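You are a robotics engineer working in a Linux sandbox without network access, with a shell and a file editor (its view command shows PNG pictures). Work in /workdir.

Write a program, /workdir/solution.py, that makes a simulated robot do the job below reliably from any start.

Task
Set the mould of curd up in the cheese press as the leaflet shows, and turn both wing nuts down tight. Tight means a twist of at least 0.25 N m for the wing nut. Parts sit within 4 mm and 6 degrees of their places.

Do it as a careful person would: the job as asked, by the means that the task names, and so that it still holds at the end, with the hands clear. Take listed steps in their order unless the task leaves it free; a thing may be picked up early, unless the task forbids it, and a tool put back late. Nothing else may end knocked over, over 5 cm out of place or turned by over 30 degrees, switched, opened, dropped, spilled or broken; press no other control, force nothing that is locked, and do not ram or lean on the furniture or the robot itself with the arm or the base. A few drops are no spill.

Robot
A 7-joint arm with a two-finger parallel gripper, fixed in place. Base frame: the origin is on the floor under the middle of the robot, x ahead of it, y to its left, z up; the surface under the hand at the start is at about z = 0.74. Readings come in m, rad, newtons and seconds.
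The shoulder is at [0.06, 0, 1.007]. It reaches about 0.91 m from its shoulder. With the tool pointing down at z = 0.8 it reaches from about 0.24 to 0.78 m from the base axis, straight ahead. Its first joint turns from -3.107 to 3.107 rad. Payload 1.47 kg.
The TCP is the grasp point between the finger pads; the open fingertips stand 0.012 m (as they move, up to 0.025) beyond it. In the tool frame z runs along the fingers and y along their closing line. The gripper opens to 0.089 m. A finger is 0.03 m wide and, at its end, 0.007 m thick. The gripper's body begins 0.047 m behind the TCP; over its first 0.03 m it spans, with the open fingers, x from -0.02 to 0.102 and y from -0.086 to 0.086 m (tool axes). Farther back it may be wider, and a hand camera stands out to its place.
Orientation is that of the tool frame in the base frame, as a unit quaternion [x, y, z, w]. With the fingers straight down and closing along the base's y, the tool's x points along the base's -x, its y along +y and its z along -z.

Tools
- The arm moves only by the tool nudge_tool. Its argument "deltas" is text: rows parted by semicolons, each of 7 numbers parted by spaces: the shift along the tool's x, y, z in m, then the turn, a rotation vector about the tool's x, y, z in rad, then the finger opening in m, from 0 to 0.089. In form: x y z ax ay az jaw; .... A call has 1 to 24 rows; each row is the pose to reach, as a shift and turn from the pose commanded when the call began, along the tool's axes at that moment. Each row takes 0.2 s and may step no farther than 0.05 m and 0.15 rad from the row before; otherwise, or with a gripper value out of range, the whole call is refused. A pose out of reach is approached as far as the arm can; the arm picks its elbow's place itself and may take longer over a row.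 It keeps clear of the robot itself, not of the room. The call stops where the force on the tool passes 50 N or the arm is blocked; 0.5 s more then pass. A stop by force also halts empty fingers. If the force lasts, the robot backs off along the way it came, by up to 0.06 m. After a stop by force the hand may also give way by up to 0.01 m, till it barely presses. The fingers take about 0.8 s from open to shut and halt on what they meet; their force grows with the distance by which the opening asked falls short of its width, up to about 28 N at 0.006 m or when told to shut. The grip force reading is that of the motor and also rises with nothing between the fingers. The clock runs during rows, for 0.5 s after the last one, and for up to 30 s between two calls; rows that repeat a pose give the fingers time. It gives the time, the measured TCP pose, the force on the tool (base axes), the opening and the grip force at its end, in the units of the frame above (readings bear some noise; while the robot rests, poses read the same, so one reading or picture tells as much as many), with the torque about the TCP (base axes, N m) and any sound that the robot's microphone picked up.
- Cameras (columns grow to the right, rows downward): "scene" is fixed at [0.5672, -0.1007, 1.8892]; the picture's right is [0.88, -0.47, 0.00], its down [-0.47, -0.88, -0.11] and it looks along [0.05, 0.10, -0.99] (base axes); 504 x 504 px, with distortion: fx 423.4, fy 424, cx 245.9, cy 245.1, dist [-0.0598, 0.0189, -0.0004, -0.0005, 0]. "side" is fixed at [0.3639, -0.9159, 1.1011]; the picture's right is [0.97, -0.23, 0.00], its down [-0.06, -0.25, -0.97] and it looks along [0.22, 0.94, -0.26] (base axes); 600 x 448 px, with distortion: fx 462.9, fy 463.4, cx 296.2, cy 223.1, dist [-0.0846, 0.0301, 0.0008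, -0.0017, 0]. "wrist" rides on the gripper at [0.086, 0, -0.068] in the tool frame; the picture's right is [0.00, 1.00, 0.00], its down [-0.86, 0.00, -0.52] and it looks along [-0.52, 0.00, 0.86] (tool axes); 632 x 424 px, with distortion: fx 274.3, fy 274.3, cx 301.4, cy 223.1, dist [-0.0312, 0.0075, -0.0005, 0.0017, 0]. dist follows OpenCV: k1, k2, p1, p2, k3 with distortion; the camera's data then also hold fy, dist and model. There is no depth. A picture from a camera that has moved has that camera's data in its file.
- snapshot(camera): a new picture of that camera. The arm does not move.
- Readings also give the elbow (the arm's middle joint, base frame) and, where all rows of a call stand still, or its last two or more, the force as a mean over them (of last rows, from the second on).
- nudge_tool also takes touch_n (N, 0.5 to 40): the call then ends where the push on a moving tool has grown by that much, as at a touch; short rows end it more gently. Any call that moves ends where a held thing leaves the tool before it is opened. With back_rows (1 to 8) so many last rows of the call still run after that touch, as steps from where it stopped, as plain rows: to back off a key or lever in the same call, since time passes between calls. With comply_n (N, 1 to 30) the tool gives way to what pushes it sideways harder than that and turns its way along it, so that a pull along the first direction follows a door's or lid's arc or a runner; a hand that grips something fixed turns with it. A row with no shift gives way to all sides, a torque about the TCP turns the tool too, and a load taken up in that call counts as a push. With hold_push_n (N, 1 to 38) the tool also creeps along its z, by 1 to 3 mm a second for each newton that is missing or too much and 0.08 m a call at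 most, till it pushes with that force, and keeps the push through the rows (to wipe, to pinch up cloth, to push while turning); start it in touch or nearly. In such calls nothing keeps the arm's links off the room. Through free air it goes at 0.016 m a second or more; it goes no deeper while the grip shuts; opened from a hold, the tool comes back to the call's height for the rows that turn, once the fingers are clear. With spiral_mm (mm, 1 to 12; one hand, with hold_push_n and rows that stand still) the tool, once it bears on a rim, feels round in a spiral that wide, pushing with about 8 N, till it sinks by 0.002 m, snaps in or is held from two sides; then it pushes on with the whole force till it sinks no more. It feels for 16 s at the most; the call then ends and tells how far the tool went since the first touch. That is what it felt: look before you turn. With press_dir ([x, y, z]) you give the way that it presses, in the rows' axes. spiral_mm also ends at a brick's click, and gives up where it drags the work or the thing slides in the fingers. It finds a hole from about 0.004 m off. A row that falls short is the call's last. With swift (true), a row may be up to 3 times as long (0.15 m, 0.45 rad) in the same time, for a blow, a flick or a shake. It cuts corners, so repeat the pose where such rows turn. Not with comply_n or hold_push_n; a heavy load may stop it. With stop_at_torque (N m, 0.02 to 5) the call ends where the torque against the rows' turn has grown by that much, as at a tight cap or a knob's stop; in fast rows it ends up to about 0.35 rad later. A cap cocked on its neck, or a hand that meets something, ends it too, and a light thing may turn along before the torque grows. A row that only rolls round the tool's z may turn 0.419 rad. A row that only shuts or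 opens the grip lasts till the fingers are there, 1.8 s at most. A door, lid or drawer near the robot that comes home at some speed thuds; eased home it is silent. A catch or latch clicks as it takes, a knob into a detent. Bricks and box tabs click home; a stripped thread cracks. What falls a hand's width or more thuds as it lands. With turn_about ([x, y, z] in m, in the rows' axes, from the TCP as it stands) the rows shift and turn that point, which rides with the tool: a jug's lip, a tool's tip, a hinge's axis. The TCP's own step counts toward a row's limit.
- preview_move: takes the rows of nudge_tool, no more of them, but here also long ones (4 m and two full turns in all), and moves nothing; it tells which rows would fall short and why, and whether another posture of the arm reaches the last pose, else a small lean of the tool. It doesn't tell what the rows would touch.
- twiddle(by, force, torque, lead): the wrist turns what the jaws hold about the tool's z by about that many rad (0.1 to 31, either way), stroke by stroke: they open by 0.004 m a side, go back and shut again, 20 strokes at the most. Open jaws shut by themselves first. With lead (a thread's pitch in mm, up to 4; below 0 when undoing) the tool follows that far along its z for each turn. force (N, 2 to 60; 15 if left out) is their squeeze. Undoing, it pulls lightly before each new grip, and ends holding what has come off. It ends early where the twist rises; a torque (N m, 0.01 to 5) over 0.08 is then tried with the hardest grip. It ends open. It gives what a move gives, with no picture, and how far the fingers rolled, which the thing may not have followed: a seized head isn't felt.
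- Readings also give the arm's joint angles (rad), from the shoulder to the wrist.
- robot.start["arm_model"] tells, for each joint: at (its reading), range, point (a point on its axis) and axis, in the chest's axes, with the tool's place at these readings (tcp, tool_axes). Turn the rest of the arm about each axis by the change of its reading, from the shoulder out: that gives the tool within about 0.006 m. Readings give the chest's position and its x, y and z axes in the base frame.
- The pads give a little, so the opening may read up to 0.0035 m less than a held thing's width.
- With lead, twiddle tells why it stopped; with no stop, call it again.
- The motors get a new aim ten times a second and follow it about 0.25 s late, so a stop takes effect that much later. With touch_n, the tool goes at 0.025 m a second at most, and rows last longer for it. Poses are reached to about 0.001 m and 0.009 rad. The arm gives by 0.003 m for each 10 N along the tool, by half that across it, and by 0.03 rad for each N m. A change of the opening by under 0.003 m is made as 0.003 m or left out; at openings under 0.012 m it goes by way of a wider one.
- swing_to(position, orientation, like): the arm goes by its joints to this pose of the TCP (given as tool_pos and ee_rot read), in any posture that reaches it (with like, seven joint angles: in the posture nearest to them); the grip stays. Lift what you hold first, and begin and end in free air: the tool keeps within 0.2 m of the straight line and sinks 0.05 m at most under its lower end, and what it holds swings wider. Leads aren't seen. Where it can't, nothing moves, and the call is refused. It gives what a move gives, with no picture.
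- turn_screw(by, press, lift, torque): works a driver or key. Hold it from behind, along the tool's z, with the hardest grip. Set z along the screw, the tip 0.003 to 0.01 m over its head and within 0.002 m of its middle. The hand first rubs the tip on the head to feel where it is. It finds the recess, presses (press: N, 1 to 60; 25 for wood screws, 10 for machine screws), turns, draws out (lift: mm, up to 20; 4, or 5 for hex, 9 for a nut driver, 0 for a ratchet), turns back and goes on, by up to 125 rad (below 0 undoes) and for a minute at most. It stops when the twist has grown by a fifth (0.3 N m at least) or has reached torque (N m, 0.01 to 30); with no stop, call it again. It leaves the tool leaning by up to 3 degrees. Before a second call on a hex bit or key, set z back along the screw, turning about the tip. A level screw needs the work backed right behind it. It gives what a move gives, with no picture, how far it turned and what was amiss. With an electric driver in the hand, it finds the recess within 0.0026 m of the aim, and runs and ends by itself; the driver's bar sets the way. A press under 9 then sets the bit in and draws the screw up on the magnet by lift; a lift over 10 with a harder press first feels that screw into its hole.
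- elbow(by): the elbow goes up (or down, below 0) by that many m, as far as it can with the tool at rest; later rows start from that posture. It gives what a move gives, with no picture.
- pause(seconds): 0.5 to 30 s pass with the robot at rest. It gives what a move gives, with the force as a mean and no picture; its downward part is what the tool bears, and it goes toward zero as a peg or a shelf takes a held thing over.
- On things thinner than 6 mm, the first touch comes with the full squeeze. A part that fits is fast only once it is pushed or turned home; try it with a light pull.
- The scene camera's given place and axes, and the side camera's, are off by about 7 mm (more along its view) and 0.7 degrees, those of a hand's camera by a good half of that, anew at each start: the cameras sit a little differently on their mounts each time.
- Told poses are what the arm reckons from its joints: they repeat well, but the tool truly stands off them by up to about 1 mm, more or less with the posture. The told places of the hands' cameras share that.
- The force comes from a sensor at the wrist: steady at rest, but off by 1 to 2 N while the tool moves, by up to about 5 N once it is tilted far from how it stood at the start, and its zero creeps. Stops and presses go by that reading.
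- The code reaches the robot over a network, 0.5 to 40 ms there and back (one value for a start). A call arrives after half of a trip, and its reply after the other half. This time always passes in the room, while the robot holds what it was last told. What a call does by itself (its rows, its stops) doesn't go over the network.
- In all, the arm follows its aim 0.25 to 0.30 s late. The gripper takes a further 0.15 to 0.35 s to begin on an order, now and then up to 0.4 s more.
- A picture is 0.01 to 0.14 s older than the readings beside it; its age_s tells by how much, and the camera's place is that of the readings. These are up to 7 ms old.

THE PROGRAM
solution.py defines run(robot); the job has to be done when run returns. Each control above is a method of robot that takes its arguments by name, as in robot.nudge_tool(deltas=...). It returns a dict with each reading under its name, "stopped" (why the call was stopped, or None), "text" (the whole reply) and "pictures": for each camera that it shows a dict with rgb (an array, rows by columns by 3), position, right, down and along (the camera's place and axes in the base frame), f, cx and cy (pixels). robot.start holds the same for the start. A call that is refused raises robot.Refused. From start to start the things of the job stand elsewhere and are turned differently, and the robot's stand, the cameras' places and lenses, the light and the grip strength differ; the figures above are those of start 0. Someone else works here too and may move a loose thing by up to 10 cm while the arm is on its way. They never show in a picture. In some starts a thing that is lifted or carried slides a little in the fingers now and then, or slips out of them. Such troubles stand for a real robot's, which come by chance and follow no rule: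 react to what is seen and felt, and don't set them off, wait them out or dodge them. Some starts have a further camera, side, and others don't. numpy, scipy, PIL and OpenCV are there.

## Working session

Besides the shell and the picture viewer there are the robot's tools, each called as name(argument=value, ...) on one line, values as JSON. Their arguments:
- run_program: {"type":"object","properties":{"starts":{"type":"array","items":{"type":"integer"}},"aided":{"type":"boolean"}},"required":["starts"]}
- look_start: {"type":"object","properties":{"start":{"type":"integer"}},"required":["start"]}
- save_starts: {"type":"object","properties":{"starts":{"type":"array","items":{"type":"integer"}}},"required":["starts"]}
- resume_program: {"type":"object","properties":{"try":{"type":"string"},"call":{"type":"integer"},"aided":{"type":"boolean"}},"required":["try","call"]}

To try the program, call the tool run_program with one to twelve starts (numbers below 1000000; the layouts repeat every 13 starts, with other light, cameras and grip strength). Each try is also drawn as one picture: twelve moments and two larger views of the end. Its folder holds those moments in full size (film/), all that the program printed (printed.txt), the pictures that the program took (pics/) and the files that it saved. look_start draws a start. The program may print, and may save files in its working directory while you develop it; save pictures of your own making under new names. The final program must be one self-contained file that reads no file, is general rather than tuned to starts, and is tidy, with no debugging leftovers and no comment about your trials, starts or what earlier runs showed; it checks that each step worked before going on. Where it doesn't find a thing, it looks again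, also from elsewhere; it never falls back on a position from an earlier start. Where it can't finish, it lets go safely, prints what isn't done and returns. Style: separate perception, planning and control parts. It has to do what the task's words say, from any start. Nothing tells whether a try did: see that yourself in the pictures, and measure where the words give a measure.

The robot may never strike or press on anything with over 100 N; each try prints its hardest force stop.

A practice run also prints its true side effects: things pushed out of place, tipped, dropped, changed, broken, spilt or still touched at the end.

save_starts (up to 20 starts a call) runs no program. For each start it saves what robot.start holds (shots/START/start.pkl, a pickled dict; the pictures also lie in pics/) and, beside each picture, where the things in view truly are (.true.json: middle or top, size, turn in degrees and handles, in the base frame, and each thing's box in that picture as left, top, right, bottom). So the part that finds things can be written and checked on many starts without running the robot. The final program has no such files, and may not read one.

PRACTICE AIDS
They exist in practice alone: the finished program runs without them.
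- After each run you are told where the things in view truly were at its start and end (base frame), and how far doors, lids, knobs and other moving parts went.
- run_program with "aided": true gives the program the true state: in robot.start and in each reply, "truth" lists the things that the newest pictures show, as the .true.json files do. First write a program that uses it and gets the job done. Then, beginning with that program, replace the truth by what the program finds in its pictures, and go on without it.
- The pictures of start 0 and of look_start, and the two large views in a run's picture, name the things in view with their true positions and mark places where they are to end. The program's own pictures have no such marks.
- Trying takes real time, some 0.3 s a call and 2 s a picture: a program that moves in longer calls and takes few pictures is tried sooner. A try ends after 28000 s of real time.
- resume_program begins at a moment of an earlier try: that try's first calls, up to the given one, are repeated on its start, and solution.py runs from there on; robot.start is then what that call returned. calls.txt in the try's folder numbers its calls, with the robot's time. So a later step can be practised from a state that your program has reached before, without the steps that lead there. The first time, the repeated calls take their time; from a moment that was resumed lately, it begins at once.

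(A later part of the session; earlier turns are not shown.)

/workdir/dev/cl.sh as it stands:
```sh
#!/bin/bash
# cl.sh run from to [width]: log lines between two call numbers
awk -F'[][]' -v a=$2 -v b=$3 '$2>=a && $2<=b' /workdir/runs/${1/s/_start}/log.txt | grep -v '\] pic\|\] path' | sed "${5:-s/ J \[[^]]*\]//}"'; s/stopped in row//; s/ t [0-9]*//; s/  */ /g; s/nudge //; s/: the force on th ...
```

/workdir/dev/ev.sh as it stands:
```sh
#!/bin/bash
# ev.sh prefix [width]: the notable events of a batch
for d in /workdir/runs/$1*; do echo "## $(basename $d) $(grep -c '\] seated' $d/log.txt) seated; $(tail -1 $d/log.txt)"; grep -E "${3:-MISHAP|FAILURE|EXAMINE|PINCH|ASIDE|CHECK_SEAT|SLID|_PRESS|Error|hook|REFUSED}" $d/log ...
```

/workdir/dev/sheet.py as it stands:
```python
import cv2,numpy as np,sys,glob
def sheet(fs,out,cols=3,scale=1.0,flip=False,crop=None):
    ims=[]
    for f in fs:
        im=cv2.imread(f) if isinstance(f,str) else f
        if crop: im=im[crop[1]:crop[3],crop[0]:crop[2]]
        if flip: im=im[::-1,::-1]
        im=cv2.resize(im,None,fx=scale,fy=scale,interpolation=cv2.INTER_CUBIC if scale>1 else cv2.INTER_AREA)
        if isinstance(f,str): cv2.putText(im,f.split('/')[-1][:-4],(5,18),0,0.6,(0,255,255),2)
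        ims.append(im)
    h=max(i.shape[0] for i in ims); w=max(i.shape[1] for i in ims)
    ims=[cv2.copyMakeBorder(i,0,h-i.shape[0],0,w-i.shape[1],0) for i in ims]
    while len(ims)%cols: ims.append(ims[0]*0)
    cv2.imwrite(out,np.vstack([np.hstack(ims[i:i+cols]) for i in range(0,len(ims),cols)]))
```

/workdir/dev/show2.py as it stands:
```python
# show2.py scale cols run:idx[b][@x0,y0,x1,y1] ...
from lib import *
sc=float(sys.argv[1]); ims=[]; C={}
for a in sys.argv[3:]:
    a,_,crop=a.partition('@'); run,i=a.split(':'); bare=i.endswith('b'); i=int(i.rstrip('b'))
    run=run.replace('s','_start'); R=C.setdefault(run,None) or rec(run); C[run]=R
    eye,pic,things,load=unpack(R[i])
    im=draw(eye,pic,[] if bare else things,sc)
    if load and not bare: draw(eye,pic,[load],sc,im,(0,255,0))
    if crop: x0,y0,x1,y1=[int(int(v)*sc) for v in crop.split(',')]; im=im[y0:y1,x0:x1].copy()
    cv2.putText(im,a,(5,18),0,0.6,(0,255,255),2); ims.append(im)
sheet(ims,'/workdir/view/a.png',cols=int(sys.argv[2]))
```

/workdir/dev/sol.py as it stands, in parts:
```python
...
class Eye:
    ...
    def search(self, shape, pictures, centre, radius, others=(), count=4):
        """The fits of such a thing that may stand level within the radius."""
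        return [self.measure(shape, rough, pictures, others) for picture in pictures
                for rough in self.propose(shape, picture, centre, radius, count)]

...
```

run_program(starts=[37,38,39,40,41,42,43,44,45,46], aided=true)

```text
start 37: the program ran to its end; ended at 903 s after 465 calls; force stops 0; side effects: none; picture: runs/022_start37/film.png
truly, at the start (base frame, m): cheese press base middle [0.644, -0.03, 0.864], turned -112.0 degrees; whey cup middle [0.492, 0.111, 0.757], turned -73.0 degrees; whey tray middle [0.728, 0.178, 0.749], turned -87.0 degrees; cheese mould middle [0.736, 0.314, 0.776], turned -111.0 degrees; mould follower middle [0.559, 0.257, 0.758], turned -96.0 degrees; pusher block middle [0.528, 0.354, 0.764], turned -103.0 degrees; press bar middle [0.452, -0.282, 0.748], turned -80.0 degrees; press spring middle [0.653, -0.224, 0.768], turned -86.0 degrees; thrust washer middle [0.612, -0.252, 0.752], turned -86.0 degrees; press bar middle [0.54, -0.269, 0.748], turned -98.0 degrees; press spring middle [0.657, -0.279, 0.768], turned -86.0 degrees; thrust washer middle [0.617, -0.312, 0.752], turned -86.0 degrees; wing nut middle [0.667, -0.363, 0.761], turned -86.0 degrees; wing nut middle [0.625, -0.401, 0.761], turned -86.0 degrees
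truly, at the end (base frame, m): cheese press base middle [0.644, -0.03, 0.864], turned -112.0 degrees; whey cup middle [0.589, -0.009, 0.772], turned -106.0 degrees; whey tray middle [0.66, -0.038, 0.801], turned -112.0 degrees; cheese mould middle [0.673, -0.043, 0.832], turned -178.0 degrees; mould follower middle [0.673, -0.042, 0.856], turned -134.0 degrees; pusher block middle [0.673, -0.042, 0.874], turned -96.0 degrees; press bar middle [0.672, -0.043, 0.961], turned 68.0 degrees; press spring middle [0.704, 0.033, 0.934], turned -78.0 degrees; thrust washer middle [0.703, 0.034, 0.973], turned -36.0 degrees; press bar middle [0.672, -0.042, 0.906], turned 68.0 degrees; press spring middle [0.641, -0.118, 0.933], turned -63.0 degrees; thrust washer middle [0.641, -0.118, 0.973], turned -63.0 degrees; wing nut middle [0.703, 0.034, 0.991], turned 93.0 degrees; wing nut middle [0.64, -0.117, 0.991], turned 44.0 degrees
Trying again: a move did not end as planned (stopped in row 10: the held thing left the tool).
The press is set up, and its wing nuts stand a twist of 0.45 and 0.42 N m.

start 38: the program ran to its end; ended at 1514 s after 724 calls; force stops 0; side effects: none; picture: runs/022_start38/film.png
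truly, at the start (base frame, m): cheese press base middle [0.671, -0.095, 0.864], turned -105.0 degrees; whey cup middle [0.586, 0.087, 0.757], turned -139.0 degrees; whey tray middle [0.772, 0.094, 0.749], turned -111.0 degrees; cheese mould middle [0.73, 0.244, 0.776], turned -121.0 degrees; mould follower middle [0.475, 0.155, 0.758], turned -99.0 degrees; pusher block middle [0.617, 0.312, 0.764], turned -121.0 degrees; press bar middle [0.339, -0.242, 0.748], turned -105.0 degrees; press spring middle [0.689, -0.33, 0.768], turned -126.0 degrees; thrust washer middle [0.64, -0.325, 0.752], turned -126.0 degrees; press bar middle [0.458, -0.35, 0.748], turned -132.0 degrees; press spring middle [0.656, -0.374, 0.768], turned -126.0 degrees; thrust washer middle [0.605, -0.373, 0.752], turned -126.0 degrees; wing nut middle [0.609, -0.445, 0.761], turned -126.0 degrees; wing nut middle [0.552, -0.447, 0.761], turned -126.0 degrees
truly, at the end (base frame, m): cheese press base middle [0.669, -0.097, 0.864], turned -105.0 degrees; whey cup middle [0.614, -0.082, 0.772], turned -168.0 degrees; whey tray middle [0.685, -0.101, 0.801], turned -105.0 degrees; cheese mould middle [0.698, -0.104, 0.832], turned 179.0 degrees; mould follower middle [0.699, -0.105, 0.855], turned -114.0 degrees; pusher block middle [0.699, -0.104, 0.873], turned -107.0 degrees; press bar middle [0.698, -0.104, 0.961], turned -105.0 degrees; press spring middle [0.719, -0.026, 0.933], turned -130.0 degrees; thrust washer middle [0.719, -0.025, 0.973], turned -96.0 degrees; press bar middle [0.698, -0.105, 0.905], turned 75.0 degrees; press spring middle [0.676, -0.185, 0.934], turned -112.0 degrees; thrust washer middle [0.676, -0.184, 0.973], turned 57.0 degrees; wing nut middle [0.719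, -0.026, 0.99], turned -51.0 degrees; wing nut middle [0.677, -0.184, 0.991], turned -120.0 degrees
Trying again: a move did not end as planned (stopped in row 18: the held thing left the tool).
Trying again: a move did not end as planned (stopped in row 16: the held thing left the tool).
Trying again: a move did not end as planned (stopped in row 7: the held thing left the tool).
Trying again: a move did not end as planned (stopped in row 4: the held thing left the tool).
Trying again: there is no way to grip the wing nut.
The press is set up, and its wing nuts stand a twist of 0.39 and 0.52 N m.

start 39: the program ran to its end; ended at 981 s after 501 calls; force stops 0; side effects: none; picture: runs/022_start39/film.png
truly, at the start (base frame, m): cheese press base middle [0.616, 0.015, 0.864], turned -98.0 degrees; whey cup middle [0.548, 0.225, 0.757], turned -103.0 degrees; whey tray middle [0.714, 0.239, 0.749], turned -101.0 degrees; cheese mould middle [0.688, 0.389, 0.776], turned -111.0 degrees; mould follower middle [0.425, 0.182, 0.758], turned -125.0 degrees; pusher block middle [0.446, 0.338, 0.764], turned -102.0 degrees; press bar middle [0.464, -0.247, 0.748], turned -113.0 degrees; press spring middle [0.697, -0.174, 0.768], turned -82.0 degrees; thrust washer middle [0.659, -0.205, 0.752], turned -82.0 degrees; press bar middle [0.569, -0.237, 0.748], turned -82.0 degrees; press spring middle [0.705, -0.229, 0.768], turned -82.0 degrees; thrust washer middle [0.667, -0.265, 0.752], turned -82.0 degrees; wing nut middle [0.721, -0.312, 0.761], turned -82.0 degrees; wing nut middle [0.681, -0.353, 0.761], turned -82.0 degrees
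truly, at the end (base frame, m): cheese press base middle [0.616, 0.015, 0.864], turned -99.0 degrees; whey cup middle [0.558, 0.024, 0.772], turned -142.0 degrees; whey tray middle [0.633, 0.013, 0.801], turned -99.0 degrees; cheese mould middle [0.647, 0.011, 0.832], turned -128.0 degrees; mould follower middle [0.647, 0.011, 0.855], turned -148.0 degrees; pusher block middle [0.648, 0.011, 0.873], turned -91.0 degrees; press bar middle [0.646, 0.01, 0.961], turned 81.0 degrees; press spring middle [0.659, 0.092, 0.934], turned -71.0 degrees; thrust washer middle [0.658, 0.092, 0.973], turned -14.0 degrees; press bar middle [0.646, 0.012, 0.905], turned 81.0 degrees; press spring middle [0.635, -0.07, 0.933], turned -73.0 degrees; thrust washer middle [0.634, -0.071, 0.973], turned -61.0 degrees; wing nut middle [0.658, 0.092, 0.991], turned 91.0 degrees; wing nut middle [0.633, -0.07, 0.99], turned -54.0 degrees
Trying again: a move did not end as planned (stopped in row 6: the held thing left the tool).
The press is set up, and its wing nuts stand a twist of 0.46 and 0.40 N m.

start 40: the program ran to its end; ended at 952 s after 490 calls; force stops 0; side effects: none; picture: runs/022_start40/film.png
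truly, at the start (base frame, m): cheese press base middle [0.665, 0.02, 0.864], turned -106.0 degrees; whey cup middle [0.48, 0.068, 0.757], turned -106.0 degrees; whey tray middle [0.773, 0.236, 0.749], turned -66.0 degrees; cheese mould middle [0.677, 0.39, 0.776], turned -78.0 degrees; mould follower middle [0.486, 0.297, 0.758], turned -93.0 degrees; pusher block middle [0.474, 0.383, 0.764], turned -79.0 degrees; press bar middle [0.4, -0.104, 0.748], turned -111.0 degrees; press spring middle [0.735, -0.162, 0.768], turned -98.0 degrees; thrust washer middle [0.69, -0.181, 0.752], turned -98.0 degrees; press bar middle [0.493, -0.203, 0.748], turned -88.0 degrees; press spring middle [0.727, -0.216, 0.768], turned -98.0 degrees; thrust washer middle [0.681, -0.24, 0.752], turned -98.0 degrees; wing nut middle [0.719, -0.301, 0.761], turned -98.0 degrees; wing nut middle [0.67, -0.329, 0.761], turned -98.0 degrees; peg board middle [0.705, -0.244, 0.752], turned -98.0 degrees
truly, at the end (base frame, m): cheese press base middle [0.664, 0.019, 0.864], turned -106.0 degrees; whey cup middle [0.609, 0.035, 0.772], turned -136.0 degrees; whey tray middle [0.681, 0.014, 0.801], turned -106.0 degrees; cheese mould middle [0.695, 0.011, 0.832], turned -154.0 degrees; mould follower middle [0.695, 0.011, 0.856], turned -124.0 degrees; pusher block middle [0.696, 0.011, 0.873], turned -80.0 degrees; press bar middle [0.694, 0.01, 0.961], turned -106.0 degrees; press spring middle [0.717, 0.089, 0.933], turned -114.0 degrees; thrust washer middle [0.717, 0.09, 0.973], turned -70.0 degrees; press bar middle [0.694, 0.01, 0.905], turned 74.0 degrees; press spring middle [0.672, -0.069, 0.933], turned -83.0 degrees; thrust washer middle [0.67, -0.068, 0.973], turned -73.0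 degrees; wing nut middle [0.716, 0.09, 0.991], turned 79.0 degrees; wing nut middle [0.67, -0.068, 0.991], turned -19.0 degrees
Trying again: the washer was not between the fingers.
The press is set up, and its wing nuts stand a twist of 0.35 and 0.36 N m.

start 41: the program ran to its end; ended at 934 s after 480 calls; force stops 0; side effects: none; picture: runs/022_start41/film.png
truly, at the start (base frame, m): cheese press base middle [0.62, 0.09, 0.864], turned -74.0 degrees; whey cup middle [0.43, 0.242, 0.757], turned -81.0 degrees; whey tray middle [0.649, 0.316, 0.749], turned -80.0 degrees; cheese mould middle [0.681, 0.477, 0.776], turned -117.0 degrees; mould follower middle [0.408, 0.335, 0.758], turned -69.0 degrees; pusher block middle [0.447, 0.494, 0.764], turned -96.0 degrees; press bar middle [0.485, -0.178, 0.748], turned -100.0 degrees; press spring middle [0.707, -0.093, 0.768], turned -85.0 degrees; thrust washer middle [0.667, -0.121, 0.752], turned -85.0 degrees; press bar middle [0.58, -0.17, 0.748], turned -85.0 degrees; press spring middle [0.712, -0.147, 0.768], turned -85.0 degrees; thrust washer middle [0.672, -0.181, 0.752], turned -85.0 degrees; wing nut middle [0.723, -0.232, 0.761], turned -85.0 degrees; wing nut middle [0.681, -0.271, 0.761], turned -85.0 degrees
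truly, at the end (base frame, m): cheese press base middle [0.62, 0.09, 0.864], turned -74.0 degrees; whey cup middle [0.564, 0.074, 0.772], turned -95.0 degrees; whey tray middle [0.637, 0.094, 0.801], turned -74.0 degrees; cheese mould middle [0.65, 0.098, 0.832], turned -146.0 degrees; mould follower middle [0.65, 0.098, 0.855], turned -84.0 degrees; pusher block middle [0.65, 0.098, 0.873], turned 175.0 degrees; press bar middle [0.65, 0.097, 0.961], turned -74.0 degrees; press spring middle [0.628, 0.175, 0.934], turned -58.0 degrees; thrust washer middle [0.627, 0.178, 0.973], turned -56.0 degrees; press bar middle [0.65, 0.098, 0.905], turned -74.0 degrees; press spring middle [0.673, 0.017, 0.933], turned -73.0 degrees; thrust washer middle [0.671, 0.019, 0.973], turned -70.0 degrees; wing nut middle [0.626, 0.177, 0.991], turned 109.0 degrees; wing nut middle [0.671, 0.019, 0.99], turned -42.0 degrees
Trying again: a move did not end as planned (stopped in row 1: the held thing left the tool).
The press is set up, and its wing nuts stand a twist of 0.54 and 0.42 N m.

start 42: the program ran to its end; ended at 1007 s after 522 calls; force stops 0; side effects: none; picture: runs/022_start42/film.png
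truly, at the start (base frame, m): cheese press base middle [0.558, 0.1, 0.864], turned -74.0 degrees; whey cup middle [0.392, 0.193, 0.757], turned -89.0 degrees; whey tray middle [0.626, 0.317, 0.749], turned -87.0 degrees; cheese mould middle [0.637, 0.454, 0.776], turned -74.0 degrees; mould follower middle [0.403, 0.359, 0.758], turned -123.0 degrees; pusher block middle [0.539, 0.464, 0.764], turned -74.0 degrees; press bar middle [0.468, -0.149, 0.748], turned -103.0 degrees; press spring middle [0.725, -0.094, 0.768], turned -79.0 degrees; thrust washer middle [0.688, -0.127, 0.752], turned -79.0 degrees; press bar middle [0.596, -0.176, 0.748], turned -96.0 degrees; press spring middle [0.735, -0.148, 0.768], turned -79.0 degrees; thrust washer middle [0.7, -0.186, 0.752], turned -79.0 degrees; wing nut middle [0.756, -0.231, 0.761], turned -79.0 degrees; wing nut middle [0.718, -0.274, 0.761], turned -79.0 degrees
truly, at the end (base frame, m): cheese press base middle [0.558, 0.1, 0.864], turned -74.0 degrees; whey cup middle [0.502, 0.086, 0.772], turned -86.0 degrees; whey tray middle [0.574, 0.106, 0.801], turned -74.0 degrees; cheese mould middle [0.587, 0.111, 0.831], turned -118.0 degrees; mould follower middle [0.587, 0.11, 0.855], turned -158.0 degrees; pusher block middle [0.587, 0.109, 0.873], turned -163.0 degrees; press bar middle [0.587, 0.109, 0.905], turned -74.0 degrees; press spring middle [0.565, 0.189, 0.934], turned -49.0 degrees; thrust washer middle [0.565, 0.188, 0.973], turned -45.0 degrees; press bar middle [0.587, 0.109, 0.961], turned -74.0 degrees; press spring middle [0.609, 0.032, 0.933], turned -63.0 degrees; thrust washer middle [0.609, 0.03, 0.973], turned -54.0 degrees; wing nut middle [0.564, 0.187, 0.991], turned 84.0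 degrees; wing nut middle [0.609, 0.03, 0.99], turned -96.0 degrees
Trying again: a move did not end as planned (stopped in row 5: the force on the tool changed by as much as was asked).
Trying again: a move did not end as planned (stopped in row 5: the held thing left the tool).
The press is set up, and its wing nuts stand a twist of 0.52 and 0.50 N m.

start 43: the program ran to its end; ended at 1008 s after 523 calls; force stops 0; side effects: none; picture: runs/022_start43/film.png
truly, at the start (base frame, m): cheese press base middle [0.634, -0.018, 0.864], turned -102.0 degrees; whey cup middle [0.475, 0.073, 0.757], turned -128.0 degrees; whey tray middle [0.719, 0.187, 0.749], turned -85.0 degrees; cheese mould middle [0.703, 0.343, 0.776], turned -71.0 degrees; mould follower middle [0.463, 0.18, 0.758], turned -96.0 degrees; pusher block middle [0.558, 0.397, 0.764], turned -91.0 degrees; press bar middle [0.436, -0.218, 0.748], turned -95.0 degrees; press spring middle [0.726, -0.23, 0.768], turned -121.0 degrees; thrust washer middle [0.677, -0.23, 0.752], turned -121.0 degrees; press bar middle [0.533, -0.266, 0.748], turned -95.0 degrees; press spring middle [0.698, -0.277, 0.768], turned -121.0 degrees; thrust washer middle [0.646, -0.281, 0.752], turned -121.0 degrees; wing nut middle [0.658, -0.352, 0.761], turned -121.0 degrees; wing nut middle [0.601, -0.359, 0.761], turned -121.0 degrees
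truly, at the end (base frame, m): cheese press base middle [0.634, -0.018, 0.864], turned -102.0 degrees; whey cup middle [0.578, -0.006, 0.772], turned -149.0 degrees; whey tray middle [0.65, -0.022, 0.801], turned -102.0 degrees; cheese mould middle [0.664, -0.024, 0.832], turned -105.0 degrees; mould follower middle [0.664, -0.024, 0.856], turned -119.0 degrees; pusher block middle [0.665, -0.024, 0.874], turned -88.0 degrees; press bar middle [0.664, -0.024, 0.961], turned 78.0 degrees; press spring middle [0.68, 0.055, 0.933], turned -103.0 degrees; thrust washer middle [0.681, 0.057, 0.973], turned -102.0 degrees; press bar middle [0.664, -0.024, 0.906], turned 77.0 degrees; press spring middle [0.647, -0.105, 0.933], turned -103.0 degrees; thrust washer middle [0.646, -0.105, 0.973], turned -103.0 degrees; wing nut middle [0.681, 0.056, 0.991], turned -112.0 degrees; wing nut middle [0.646, -0.104, 0.991], turned 51.0 degrees
Trying again: a move did not end as planned (stopped in row 3: the force on the tool changed by as much as was asked).
Trying again: a move did not end as planned (stopped in row 8: the held thing left the tool).
Trying again: a move did not end as planned (stopped in row 7: the held thing left the tool).
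The press is set up, and its wing nuts stand a twist of 0.48 and 0.36 N m.

start 44: the program ran to its end; ended at 900 s after 462 calls; force stops 0; side effects: none; picture: runs/022_start44/film.png
truly, at the start (base frame, m): cheese press base middle [0.554, 0.201, 0.864], turned -91.0 degrees; whey cup middle [0.488, 0.393, 0.757], turned -73.0 degrees; whey tray middle [0.601, 0.446, 0.749], turned -77.0 degrees; cheese mould middle [0.617, 0.576, 0.776], turned -71.0 degrees; mould follower middle [0.387, 0.365, 0.758], turned -52.0 degrees; pusher block middle [0.46, 0.563, 0.764], turned -77.0 degrees; press bar middle [0.533, -0.098, 0.748], turned -46.0 degrees; press spring middle [0.732, 0.05, 0.768], turned -83.0 degrees; thrust washer middle [0.693, 0.02, 0.752], turned -83.0 degrees; press bar middle [0.63, -0.054, 0.748], turned -74.0 degrees; press spring middle [0.739, -0.005, 0.768], turned -83.0 degrees; thrust washer middle [0.701, -0.039, 0.752], turned -83.0 degrees; wing nut middle [0.753, -0.088, 0.761], turned -83.0 degrees; wing nut middle [0.713, -0.129, 0.761], turned -83.0 degrees; peg board middle [0.725, -0.037, 0.752], turned -83.0 degrees
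truly, at the end (base frame, m): cheese press base middle [0.554, 0.201, 0.864], turned -91.0 degrees; whey cup middle [0.495, 0.202, 0.772], turned -118.0 degrees; whey tray middle [0.571, 0.202, 0.801], turned -91.0 degrees; cheese mould middle [0.584, 0.202, 0.832], turned -147.0 degrees; mould follower middle [0.584, 0.202, 0.855], turned -38.0 degrees; pusher block middle [0.585, 0.202, 0.873], turned -77.0 degrees; press bar middle [0.585, 0.201, 0.961], turned 89.0 degrees; press spring middle [0.585, 0.283, 0.934], turned -69.0 degrees; thrust washer middle [0.586, 0.282, 0.973], turned -54.0 degrees; press bar middle [0.584, 0.201, 0.905], turned 89.0 degrees; press spring middle [0.582, 0.119, 0.933], turned -69.0 degrees; thrust washer middle [0.583, 0.119, 0.973], turned -69.0 degrees; wing nut middle [0.585, 0.282, 0.991], turned 118.0 degrees; wing nut middle [0.582, 0.119, 0.99], turned -30.0 degrees
The press is set up, and its wing nuts stand a twist of 0.50 and 0.42 N m.

start 45: the program ran to its end; ended at 977 s after 488 calls; force stops 0; side effects: none; picture: runs/022_start45/film.png
truly, at the start (base frame, m): cheese press base middle [0.573, 0.094, 0.864], turned -86.0 degrees; whey cup middle [0.524, 0.247, 0.757], turned -101.0 degrees; whey tray middle [0.677, 0.327, 0.749], turned -93.0 degrees; cheese mould middle [0.644, 0.451, 0.776], turned -87.0 degrees; mould follower middle [0.398, 0.275, 0.758], turned -105.0 degrees; pusher block middle [0.529, 0.509, 0.764], turned -59.0 degrees; press bar middle [0.441, -0.144, 0.748], turned -96.0 degrees; press spring middle [0.723, -0.078, 0.768], turned -91.0 degrees; thrust washer middle [0.681, -0.103, 0.752], turned -91.0 degrees; press bar middle [0.548, -0.169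, 0.748], turned -68.0 degrees; press spring middle [0.723, -0.133, 0.768], turned -91.0 degrees; thrust washer middle [0.68, -0.163, 0.752], turned -91.0 degrees; wing nut middle [0.726, -0.218, 0.761], turned -91.0 degrees; wing nut middle [0.68, -0.253, 0.761], turned -91.0 degrees; peg board middle [0.704, -0.163, 0.752], turned -91.0 degrees
truly, at the end (base frame, m): cheese press base middle [0.573, 0.094, 0.864], turned -86.0 degrees; whey cup middle [0.515, 0.09, 0.772], turned -128.0 degrees; whey tray middle [0.59, 0.096, 0.801], turned -86.0 degrees; cheese mould middle [0.603, 0.096, 0.832], turned -144.0 degrees; mould follower middle [0.604, 0.095, 0.855], turned -131.0 degrees; pusher block middle [0.603, 0.096, 0.873], turned -41.0 degrees; press bar middle [0.602, 0.095, 0.961], turned 94.0 degrees; press spring middle [0.597, 0.176, 0.933], turned -102.0 degrees; thrust washer middle [0.597, 0.177, 0.973], turned -58.0 degrees; press bar middle [0.603, 0.095, 0.905], turned 94.0 degrees; press spring middle [0.607, 0.013, 0.934], turned -72.0 degrees; thrust washer middle [0.607, 0.014, 0.973], turned -72.0 degrees; wing nut middle [0.597, 0.178, 0.99], turned -26.0 degrees; wing nut middle [0.608, 0.014, 0.991], turned 91.0 degrees
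Trying again: the fingers met something at the spring.
The press is set up, and its wing nuts stand a twist of 0.46 and 0.52 N m.

start 46: the program ran to its end; ended at 1233 s after 630 calls; force stops 0; side effects: none; picture: runs/022_start46/film.png
truly, at the start (base frame, m): cheese press base middle [0.579, -0.053, 0.864], turned -103.0 degrees; whey cup middle [0.43, 0.064, 0.757], turned -113.0 degrees; whey tray middle [0.728, 0.147, 0.749], turned -121.0 degrees; cheese mould middle [0.773, 0.31, 0.776], turned -106.0 degrees; mould follower middle [0.576, 0.236, 0.758], turned -91.0 degrees; pusher block middle [0.477, 0.262, 0.764], turned -75.0 degrees; press bar middle [0.352, -0.221, 0.748], turned -65.0 degrees; press spring middle [0.668, -0.274, 0.768], turned -100.0 degrees; thrust washer middle [0.622, -0.291, 0.752], turned -100.0 degrees; press bar middle [0.52, -0.327, 0.748], turned -89.0 degrees; press spring middle [0.659, -0.328, 0.768], turned -100.0 degrees; thrust washer middle [0.612, -0.35, 0.752], turned -100.0 degrees; wing nut middle [0.648, -0.412, 0.761], turned -100.0 degrees; wing nut middle [0.598, -0.439, 0.761], turned -100.0 degrees
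truly, at the end (base frame, m): cheese press base middle [0.579, -0.053, 0.864], turned -103.0 degrees; whey cup middle [0.522, -0.04, 0.772], turned -141.0 degrees; whey tray middle [0.595, -0.057, 0.801], turned -103.0 degrees; cheese mould middle [0.608, -0.06, 0.832], turned -149.0 degrees; mould follower middle [0.608, -0.06, 0.855], turned -119.0 degrees; pusher block middle [0.608, -0.06, 0.873], turned -57.0 degrees; press bar middle [0.608, -0.06, 0.961], turned 77.0 degrees; press spring middle [0.625, 0.019, 0.934], turned -141.0 degrees; thrust washer middle [0.628, 0.02, 0.973], turned -71.0 degrees; press bar middle [0.608, -0.06, 0.905], turned 77.0 degrees; press spring middle [0.589, -0.14, 0.933], turned -84.0 degrees; thrust washer middle [0.59, -0.14, 0.973], turned -83.0 degrees; wing nut middle [0.627, 0.02, 0.991], turned 88.0 degrees; wing nut middle [0.589, -0.139, 0.99], turned -56.0 degrees
Trying again: a move did not end as planned (stopped in row 14: the held thing left the tool).
Trying again: a move did not end as planned (stopped in row 15: the held thing left the tool).
Trying again: a move did not end as planned (stopped in row 10: the held thing left the tool).
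The press is set up, and its wing nuts stand a twist of 0.49 and 0.47 N m.
```

```bash
cd /workdir/dev; cp -r src src_ctx7b; for s in 38 42 43 45 46; do ./ev.sh 022_start$s 135 'MISHAP|FAILURE|EXAMINE|PINCH|SLID|_PRESS|MOVED|Error|hook|REFUSED' 24 | sed 's/a move did not end as planned//'; done
```

```text
## 022_start38 11 seated; [724] cpu 282 real 2161
[176] MISHAP  ( 18: the held thing left the tool) 
[189] EXAMINE pic 43 fallen False lean 0 [ 511.8 -143.9 759.6] err[-0. 0.1 -0.4] 0.79 0.75 0.61 1s
[296] MISHAP  ( 16: the held thing left the tool) 
[307] EXAMINE pic 70 fallen False lean 0 [ 656.6 -246.4 743.6] err[-0.4 -0.4 -0.4] 0.88 0.87 0.96 5s
[307] PINCH washer ('tilt 15 roll 0.9 bend 0.7 spare 111', 0.03, [0.26, 1.8], ([-10. , 0. , 22.1])) 0.6s
[333] EXAMINE pic 77 fallen False lean 0 [ 518.2 -284.6 743.6] err[-0.8 -0.6 -0.4] 0.91 0.87 0.95 3s
[348] SLID washer [-0.7 -0.1 -1.5] [ 0. -0.4 0. ] 0.03 0.76 0.16 0.18 0.11 err[-1. -0.3 -0.8]
[437] MISHAP  ( 7: the held thing left the tool) 
[448] EXAMINE pic 93 fallen False lean 0 [ 651.2 -243.2 752.1] err[-0.8 -1.2 -0.9] yaw -0.4 0.65 0.93 0.79 9s
[448] PINCH wing nut ('tilt -15 roll -1.2 bend 1.1 spare 51', 0.051, [-0.26, 1.8], ([-8.6, -0. , 19.8])) 0.4s
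[475] EXAMINE pic 100 fallen False lean 0 [ 518.5 -285.4 752.1] err[-0.5 -0.4 -0.9] yaw 0.2 0.58 0.88 0.78 5s
[501] MISHAP  ( 4: the held thing left the tool) 
[506] CONFIRM_PRESS 0.15 0.39 d [0. 0. 0.] 0.00 err[ 0.9 1.5 -0.9] yaw 0.3
[514] EXAMINE pic 109 None 0.12 0.16 0.14 10s
[522] EXAMINE pic 113 None 0.16 0.31 0.25 12s
[528] EXAMINE pic 116 fallen True lean 85 [ 725.1 -113.1 860.7] err[ 5.1 -87.1 -131.3] yaw -2.1 0.57 0.00 0.62 10s
[528] PINCH wing nut None 2.1s
[528] MISHAP there is no way to grip the wing nut 
[537] EXAMINE pic 120 None 0.27 0.25 0.23 10s
[543] EXAMINE pic 123 None 0.31 0.29 0.20 10s
[555] EXAMINE pic 129 fallen True lean 89 [ 558.1 -233.4 750.3] err[-0.9 -1.4 -0.7] yaw 0.0 TILT 90 0.91 0.83 0.85 5s
[555] PINCH wing nut ('tilt 0 roll -0.4 bend 0.7 spare 175', 0.022, [0.0, -0.0], ([ 0. , -1.5, 17. ])) 0.1s
[578] EXAMINE pic 134 fallen True lean 89 [ 499.2 -256.9 749.8] err[-0.8 -0.9 -0.2] yaw 0.1 TILT 90 0.89 0.70 0.82 5s
[578] PINCH wing nut ('tilt 0 roll 1.0 bend 0.6 spare 210', 0.051, [1.13, 1.52], ([-10.5, -0. , 12.2])) 0.1s
## 022_start42 11 seated; [522] cpu 67 real 1523
[30] MISHAP  ( 5: the force on the tool changed by as much as was asked) 
[44] EXAMINE pic 14 fallen False lean 0 [484.2 283.2 756.5] err[ 0.2 0.2 -0.5] 0.85 0.98 0.85 4s
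[129] MISHAP  ( 5: the held thing left the tool) 
[140] EXAMINE pic 36 fallen False lean 0 [407.9 336.6 758. ] err[-0.1 0.6 -0. ] 0.90 0.96 0.84 4s
[271] SLID press bar [ 0.2 -0.1 2.4] [-0. 2.1 0. ] 0.27 0.76 0.74 0.53 0.34 err[ 0. 0.1 -0.1] yaw 0.4 TILT 2
## 022_start43 11 seated; [523] cpu 72 real 1516
[80] MISHAP  ( 3: the force on the tool changed by as much as was asked) 
[82] MISHAP  ( 8: the held thing left the tool) 
[107] EXAMINE pic 30 fallen False lean 0 [460.3 -4. 776.1] err[0.4 0. 0.1] 0.82 0.86 0.93 3s
[282] SLID washer [-1.5 -0.1 -3.3] [-0. -0.8 0. ] 0.06 0.74 0.14 0.09 0.11 err[-1.8 -0.1 -1. ]
[398] MISHAP  ( 7: the held thing left the tool) 
[409] EXAMINE pic 86 fallen False lean 0 [ 598.3 -326.1 760.6] err[ 0.3 0.9 -0.4] yaw -1.0 0.60 0.87 0.74 4s
## 022_start45 11 seated; [488] cpu 49 real 1541
[129] SLID pusher block [-0.7 -0. 8.8] [-0. 0.9 -0. ] 0.17 0.19 0.55 0.68 0.70 err[ 0.2 0.2 -0.2] TILT 1
[169] MISHAP the fingers met something at the spring 
[182] EXAMINE pic 41 fallen False lean 0 [723. -78.1 767.7] err[ 0.2 -0.1 -0.3] 0.78 0.86 0.75 2s
[269] SLID washer [-1.1 0. -2.7] [-0. -0.7 0. ] 0.08 0.65 0.17 0.10 0.15 err[-1.1 -0.7 -1.5] TILT 1
## 022_start46 11 seated; [630] cpu 140 real 1629
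[183] MISHAP  ( 14: the held thing left the tool) 
[196] EXAMINE pic 43 fallen False lean 0 [520.8 127.2 760.2] err[ 0.1 -0.8 0.2] 0.70 0.75 0.43 1s
[255] SLID press bar [-0.3 -0.4 0.3] [-0. 0.1 -0.1] 0.28 0.58 0.40 0.15 0.12 err[ 0.2 -0.2 -0.6] yaw 0.2
[324] MISHAP  ( 15: the held thing left the tool) 
[335] EXAMINE pic 75 fallen True lean 124 [526.3 139.7 750.6] err[-0.7 -0.3 0.6] yaw -0.3 TILT 124 0.84 0.87 0.83 5s
[335] PINCH wing nut ('tilt 0 roll -0.6 bend 0.6 spare 226', 0.051, [0.59, -0.06], ([-14.6, -0. , 12. ])) 0.1s
[358] EXAMINE pic 80 fallen True lean 89 [537.1 173.2 750.3] err[-0.9 0.2 -0.7] yaw -0.1 TILT 90 0.86 0.85 0.85 5s
[358] PINCH wing nut ('tilt 0 roll -1.0 bend 0.6 spare 212', 0.051, [1.13, 1.52], ([-10.5, -0. , 12.3])) 0.1s
[380] EXAMINE pic 85 fallen False lean 0 [532.9 181.8 752.7] err[-0.1 -0.2 -0.3] yaw 0.4 0.69 0.88 0.68 5s
[393] MISHAP  ( 10: the held thing left the tool) 
[404] EXAMINE pic 92 fallen True lean 124 [542.1 148.8 750. ] err[-0.9 -0.2 0. ] yaw -0.5 TILT 124 0.84 0.85 0.88 5s
[404] PINCH wing nut ('tilt 0 roll -0.6 bend 0.6 spare 208', 0.051, [0.59, -0.07], ([-14.6, 0. , 12.6])) 0.1s
[424] EXAMINE pic 97 fallen True lean 89 [572.7 179. 750.8] err[-0.3 1. -0.2] yaw 0.1 TILT 90 0.71 0.77 0.88 5s
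[424] PINCH wing nut ('tilt 0 roll -1.0 bend 0.7 spare 176', 0.051, [1.13, 1.52], ([-10.5, 0. , 11.8])) 0.1s
[447] EXAMINE pic 102 fallen False lean 0 [568.8 182.3 752.7] err[-0.2 0.3 -0.3] yaw 0.0 0.67 0.91 0.70 5s
```

```bash
cd /workdir/dev; ./cl.sh 022s42 22 36 140; echo; ./cl.sh 022s43 72 90 140; echo; ./cl.sh 022s45 163 170 140; python show2.py 0.8 2 022s42:9 022s43:19 022s38:116 022s38:114
```

```text
[22] 1 -> [391.5 194. 811.5] F [ 0.1 -0.2 0.2] M [4. 3. 0.] gap 60.8 
[23] 13 touch=6 -> [390.8 193.2 771.2] F [ 0. -0.3 -0.1] M [4. 1. 0.] gap 60.8 
[24] confirm whey cup 0.83 0.83 d [ 0.2 -0.2 0. ] err[-0.7 0.1 -0.5]
[25] 1 -> [390.8 193.3 771.4] F [ 0.2 -0.3 0. ] M [4. 3. 1.] gap 44.3 
[26] confirm whey cup 0.77 0.78 d [-0.1 0.2 0. ] err[ 0.1 0.5 -0.5]
[27] 6 touch=15 -> [391.3 193.5 799.1] F [ 0.1 -0.2 -0.4] M [4. 2. 0.] gap 44.3 
[28] 11 -> [502.3 85.5 817.7] F [ 0.1 0. -0.3] M [0. 1. 1.] gap 44.3 
[29] in_hand whey cup [0. 0. 0.] [0. 0. 0.] 0.76 0.76 0.71 0.21 0.21 err[-0.3 0.6 0.8]
[29] confirm_press 0.52 0.54 d [ 0.2 -0. 0. ] 0.02 err[ 0.5 0.8 -0.5] yaw -0.4
[30] 5 touch=6 -> [502.5 85.4 808.8] F [ 0.1 -0.3 -0.1] M [6. 1. 1.] gap 43.6 STOP 5 touch
[30] MISHAP a move did not end as planned ( 5 touch
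[31] 2 touch=20 -> [502.4 85.4 814.9] F [ 0.1 -0.2 -0.3] M [4. 3. 0.] gap 43.6 
[31] ASIDE ('tilt 0 roll 0.0 bend 0.6 spare 215', array([484. , 282.5, 771.5]), 0) 0.2s
[32] 17 -> [483.9 283. 800.9] F [ 0.4 -0.1 -0.7] M [2. 5. 0.] gap 43.6 
[33] 20 touch=3 -> [483.8 283. 793.5] F [-0.1 -0.3 0.1] M [3. 2. 1.] gap 43.6 STOP 4 touch
[34] 1 -> [483.8 283. 793.5] F [ 0.1 -0.3 0. ] M [5. 3. 1.] gap 60.8 
[35] 5 -> [484.1 282.6 859. ] F [ 0.1 -0.1 -0.3] M [2. 2. 0.] gap 60.8 
[35] ===== whey cup 122
[35] FIND whey cup [484.2 283.2 778.6]
[36] 4 -> [434.7 249.1 919.5] F [ 0.2 0. -0.3] M [2. 1. 1.] gap 60.8 

[72] 1 -> [701.2 343.5 793.7] F [-0.6 -0.5 0. ] M [ 7. -8. 2.] gap 88.8 
[73] confirm mould 0.99 0.99 d [-0.2 -0.1 0. ] err[-0.4 0.7 0.1]
[74] 1 -> [701.7 343.2 793.7] F [-0.7 -0.7 -0.3] M [11. -9. 0.] gap 81.8 
[75] confirm mould 0.98 0.98 d [-0.4 -0.6 0. ] err[0.4 0.1 0.1]
[76] 6 touch=15 -> [701.8 344.3 821.7] F [-0.5 -0.9 -2.8] M [11. -8. 6.] gap 81.8 
[77] 24 -> [619.4 -14.6 884.6] F [-1.8 -0.5 -1. ] M [ 4. -8. 5.] gap 79.2 
[78] 2 -> [663.4 -24.5 887.4] F [-1. -0.6 -2. ] M [ 14. -16. 7.] gap 78.5 
[79] in_hand mould [0. 0. 0.] [ 0. 0. -0.] 0.23 0.26 0.27 0.28 0.20 err[ 9.2 -1.7 19.8] TILT 52
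[79] confirm_press 0.82 0.82 d [0.1 0. 0. ] 0.02 err[ 0.4 0.4 -0.4] yaw -0.5
[80] 5 touch=6 -> [663.1 -24.7 886.9] F [-0.8 -0.4 -0.7] M [ 12. -13. 5.] gap 78.5 STOP 3 touch
[80] MISHAP a move did not end as planned ( 3 touch
[81] 1 touch=20 -> [663.3 -23.8 892.5] F [-0.6 -0.5 -2.5] M [ 7. -13. 4.] gap 78.5 
[81] ASIDE ('tilt 38 roll -1.0 bend 0.8 spare 112', array([695.3, 178.2, 794. ]), 0) 0.2s
[82] 23 -> [497.7 12.5 865.3] F [-1. -0.5 0. ] M [ 9. -11. 6.] gap 68.3 STOP 8: the held thing left the tool; the commande
[82] MISHAP a move did not end as planned ( 8: the held thing left the tool) 
[83] 1 -> [497.6 12.5 865.1] F [-0.4 -0.7 -0.3] M [ 9. -7. 5.] gap 80.5 
[84] 4 touch=20 -> [497.5 11.9 885.4] F [-0.8 -0.6 -0.3] M [ 7. -13. 5.] gap 80.5 
[85] 13 -> [ 480.1 11.6 1190.6] F [-0.9 -0.6 -0.3] M [ 7. -13. 6.] gap 80.5 
[86] swing 1 -> [ 480. 11.1 1190.7] F [-0.7 -0.4 -0.6] M [ 7. -14. 1.] gap 80.5 
[86] UNWOUND [ 0. -0.5 0. 2. 0. 1.2 0. ]
[87] 13 -> [561.3 -70. 921.6] F [-0.5 -0.7 -0.9] M [ 11. -10. 1.] gap 80.5 
[88] 1 -> [561.2 -70. 921.4] F [-0.6 -0.5 -0.4] M [ 9. -10. 0.] gap 88.4 
[90] 7 -> [470.6 -3.6 861. ] F [-0.5 -0.4 -0.3] M [ 7. -9. 0.] gap 88.4 

[163] 1 -> [600.9 120.3 977.6] F [-0.1 -0.2 0.2] M [ 3. -1. 2.] gap 38.5 
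[164] 19 -> [716.8 -79. 851.1] F [-0.5 -0.5 0.1] M [14. -5. 2.] gap 38.1 
[165] confirm spring 0.77 0.75 d [ 0. -0. 0.] err[ 0.2 0.1 -0.3]
[166] 3 -> [717.2 -78. 826.2] F [-0.1 0. -0.1] M [ 5. -1. -2.] gap 38.1 
[167] 1 -> [717.2 -78. 826.2] F [-0.1 -0.1 -0.2] M [ 7. -1. -2.] gap 38.1 
[168] 1 -> [717.9 -77.8 826. ] F [-0.7 0.2 -0.2] M [ 3. -9. -3.] gap 38.5 
[169] 12 touch=6 -> [719.7 -79.5 799.6] F [-0.3 0.1 -0.3] M [ 4. -3. -3.] gap 38.1 
[169] MISHAP the fingers met something at the spring 
[170] 1 -> [717.9 -80.2 796.8] F [0. 0.2 0. ] M [ 2. 1. -3.] gap 50.0 Traceback (most recent call last):
  File "/workdir/dev/show2.py", line 8, in <module>
    im=draw(eye,pic,[] if bare else things,sc)
  File "/workdir/dev/lib.py", line 21, in draw
    tc=back@t.pose; e=t.shape.edges(inverse(tc)[:3,3]); e=e[~t.shape.hides(e[:,:3],inverse(tc)[:3,3])]
                      ~~~~~~~~~~~~~^^^^^^^^^^^^^^^^^^^
  File "/workdir/dev/sol.py", line 256, in edges
    return np.vstack([*self.outline, *self.details, *(side(eye) for side in self.sides)])
           ~~~~~~~~~^^^^^^^^^^^^^^^^^^^^^^^^^^^^^^^^^^^^^^^^^^^^^^^^^^^^^^^^^^^^^^^^^^^^^
    return _nx.concatenate(arrs, 0, dtype=dtype, casting=casting)
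           ~~~~~~~~~~~~~~~^^^^^^^^^^^^^^^^^^^^^^^^^^^^^^^^^^^^^^^
ValueError: need at least one array to concatenate
```

```bash
cd /workdir/dev; sed -i 's/^def draw(eye,pic,things,\(.*\)$/def draw(eye,pic,things,\1\n    things=[t for t in things if t.shape is not PEG]/' lib.py; grep -h EXAMINE /workdir/runs/01[6-9]*/log.txt /workdir/runs/02*/log.txt | grep -v None | python -c "
import sys,re
rows=[]
for l in sys.stdin:
    m=re.search(r'err\[(.*?)\]',l); e=max(abs(float(x)) for x in m.group(1).split()) if m else -1
    s=sorted(float(x) for x in l.split()[-4:-1]); rows.append((s[1],s[0],s[2],'F' if 'fallen True' in l else 's',e))
rows.sort(); print(len(rows))
for r in rows[:14]: print(r)
print([r for r in rows if r[4]>4 or r[4]<0])
"; python show2.py 1 2 022s38:116 022s38:114
```

```text
208
(0.5, 0.48, 0.66, 'F', 9.4)
(0.57, 0.0, 0.62, 'F', 131.3)
(0.58, 0.45, 0.75, 's', 1.6)
(0.61, 0.49, 0.92, 's', -1)
(0.67, 0.66, 0.88, 's', 0.4)
(0.68, 0.57, 0.77, 's', -1)
(0.68, 0.65, 0.73, 's', 0.6)
(0.69, 0.54, 0.86, 's', 0.8)
(0.69, 0.68, 0.88, 's', 0.3)
(0.7, 0.43, 0.75, 's', 0.8)
(0.7, 0.67, 0.91, 's', 0.3)
(0.71, 0.58, 0.81, 's', 0.8)
(0.71, 0.58, 0.85, 's', -1)
(0.71, 0.59, 0.75, 's', 0.4)
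[(0.5, 0.48, 0.66, 'F', 9.4), (0.57, 0.0, 0.62, 'F', 131.3), (0.61, 0.49, 0.92, 's', -1), (0.68, 0.57, 0.77, 's', -1), (0.71, 0.58, 0.85, 's', -1), (0.73, 0.59, 0.98, 's', -1), (0.73, 0.65, 0.88, 's', -1), (0.74, 0.63, 0.9, 's', -1), (0.74, 0.74, 0.85, 'F', -1), (0.76, 0.71, 0.97, 's', -1), (0.77, 0.63, 0.85, 'F', -1), (0.77, 0.76, 0.89, 's', -1), (0.79, 0.63, 0.87, 's', -1), (0.79, 0.68, 0.86, 'F', -1), (0.79, 0.68, 0.95, 's', -1), (0.8, 0.67, 0.88, 's', -1), (0.8, 0.69, 0.87, 's', -1), (0.81, 0.8, 0.88, 'F', -1), (0.82, 0.74, 0.95, 's', -1), (0.83, 0.82, 0.85, 'F', -1), (0.84, 0.79, 0.87, 'F', -1), (0.84, 0.81, 0.97, 'F', -1), (0.85, 0.83, 0.89, 'F', -1), (0.86, 0.68, 0.91, 's', -1), (0.86, 0.84, 0.99, 's', -1), (0.88, 0.64, 0.92, 's', -1), (0.88, 0.82, 0.88, 'F', -1), (0.9, 0.75, 0.96, 's', -1), (0.9, 0.82, 0.92, 's', -1), (0.91, 0.88, 1.0, 's', -1), (0.92, 0.81, 0.99, 's', -1), (0.92, 0.87, 0.93, 'F', -1), (0.92, 0.9, 0.93, 'F', -1), (0.92, 0.92, 0.97, 'F', -1), (0.93, 0.86, 0.98, 's', -1), (0.94, 0.89, 0.97, 's', -1), (0.96, 0.88, 1.0, 's', -1), (0.97, 0.92, 0.98, 's', -1), (0.97, 0.93, 0.98, 's', -1), (0.97, 0.95, 0.98, 's', -1), (0.97, 0.95, 1.0, 'F', -1), (1.0, 1.0, 1.0, 'F', -1)]
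```

View /workdir/view/a.png

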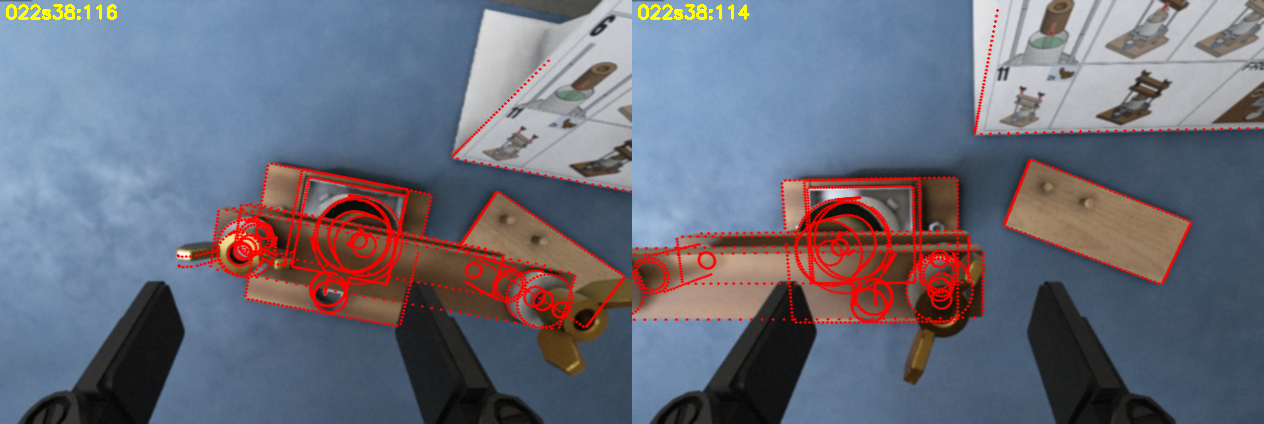

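```bash
cd /workdir/dev && cat build.sh && wc -l src/* && grep -n "_borne_out" -A32 src/36_scene.py | head -120
```

```text
#!/bin/bash
# build.sh [extra files...]: concatenates src into ../solution.py and sol.py
cd /workdir/dev; cat src/*.py > sol.py; cat src/*.py "$@" > ../solution.py
   155 src/10_geometry.py
   314 src/20_models.py
   101 src/30_perception.py
   270 src/35_eye.py
   183 src/36_scene.py
   106 src/40_planning.py
   152 src/41_paths.py
   289 src/42_steps.py
   172 src/50_arm.py
   419 src/60_skills.py
    97 src/70_job.py
  2258 total
92:    def _borne_out(self, thing, pictures):
93-        """Whether a thing rests on something and shows in more than one picture."""
94-        skin, others = thing.skin, self.things()
95-        gap = min(skin[:, 2].min() - self.table, *(other.distance(skin).min() for other in others))
96-        shares = [self.eye.measure(thing.look, thing.pose, [picture], others, reaches=(2,)).share
97-                  for picture in pictures]
98-        return abs(gap) < 0.005 and sorted(shares)[-2] > (self.LIKELY + self.SURE) / 2
99-
100-    def examine(self, shape, pictures, place):
101-        """Adds and gives the thing at a place, if close pictures from several sides bear it out."""
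102-        look, others = FALLEN.get(shape, shape), self.things()
103-        fits = [self.eye.measure_fallen(look, fit.pose, pictures, others, 3)
104-                for picture in pictures for fit in self.lying(shape, picture, place, 0)[:3]]
105-        if fits:
106-            fits.append(self.eye.measure_fallen(look, best_of(fits).pose, pictures, others, 25))
107-        finds = [(fit.share, Thing(shape, fit.pose)) for fit in self.standing(shape, pictures, place, 0.04)[:1]]
108-        for fit in self._credible(shape, fits)[:1]:
109-            thing = Thing(shape, fit.pose, fallen=True)
110-            finds.append((fit.share - np.interp(thing.lean, (0.1, 0.2, 0.7), (0.3, 0.06, 0)), thing))
111-        for _, thing in sorted(finds, key=lambda find: -find[0]):
112:            if self._borne_out(thing, pictures):
113-                self.loose.append(thing)
114-                return thing
115-        return None
116-
117-    def in_view(self, thing, picture):
118-        return self.eye.exposed(thing, picture, self.things(but=thing)) > 0.7
119-
120-    def refresh(self, picture):
121-        """Measures the loose things in view anew, and follows those that have been moved."""
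122-        for thing in [thing for thing in self.loose if thing.shape is not LEAFLET and not thing.fallen]:
123-            if self.in_view(thing, picture) and not self.confirm(thing, [picture], self.SURE):
124-                self.loose.remove(thing)
125-                elsewhere = self.standing(thing.shape, [picture], thing.place, 0.13)
126-                thing.pose = elsewhere[0].pose if elsewhere else thing.pose
127-                self.loose.append(thing)
128-
129-    def confirm(self, thing, pictures, least=LIKELY):
130-        """Measures a thing where it is expected. Tells whether it is there."""
131-        fit = best_of(self.eye.measure(look, thing.pose, pictures, self.things(but=thing), reaches=reaches)
132-                      for look in {thing.shape, thing.look} for reaches in (self.NEAR, self.NEAR[-2:]))
133-        if fit.share >= least:
134-            thing.pose = fit.pose
135-        return fit.share >= least
136-
137-    def confirm_press(self, picture, held=()):
138-        """Measures the press anew. Tells whether it is still there or close by."""
139-        old, others = self.press.pose, [*self.things(but=self.press), *held]
140-        still = self.eye.measure(PRESS, old, [picture], others, (0.5 * MM, 0.5 * MM, 0, 0, 0, 0.002), (2, 2))
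141-        shifted = self.eye.measure(PRESS, old, [picture], others, reaches=(12, *self.NEAR))
142-        if shifted.share > max(still.share + self.CLEARLY, self.SURE):
143-            self._move_press(shifted.pose)
144-            return True
```

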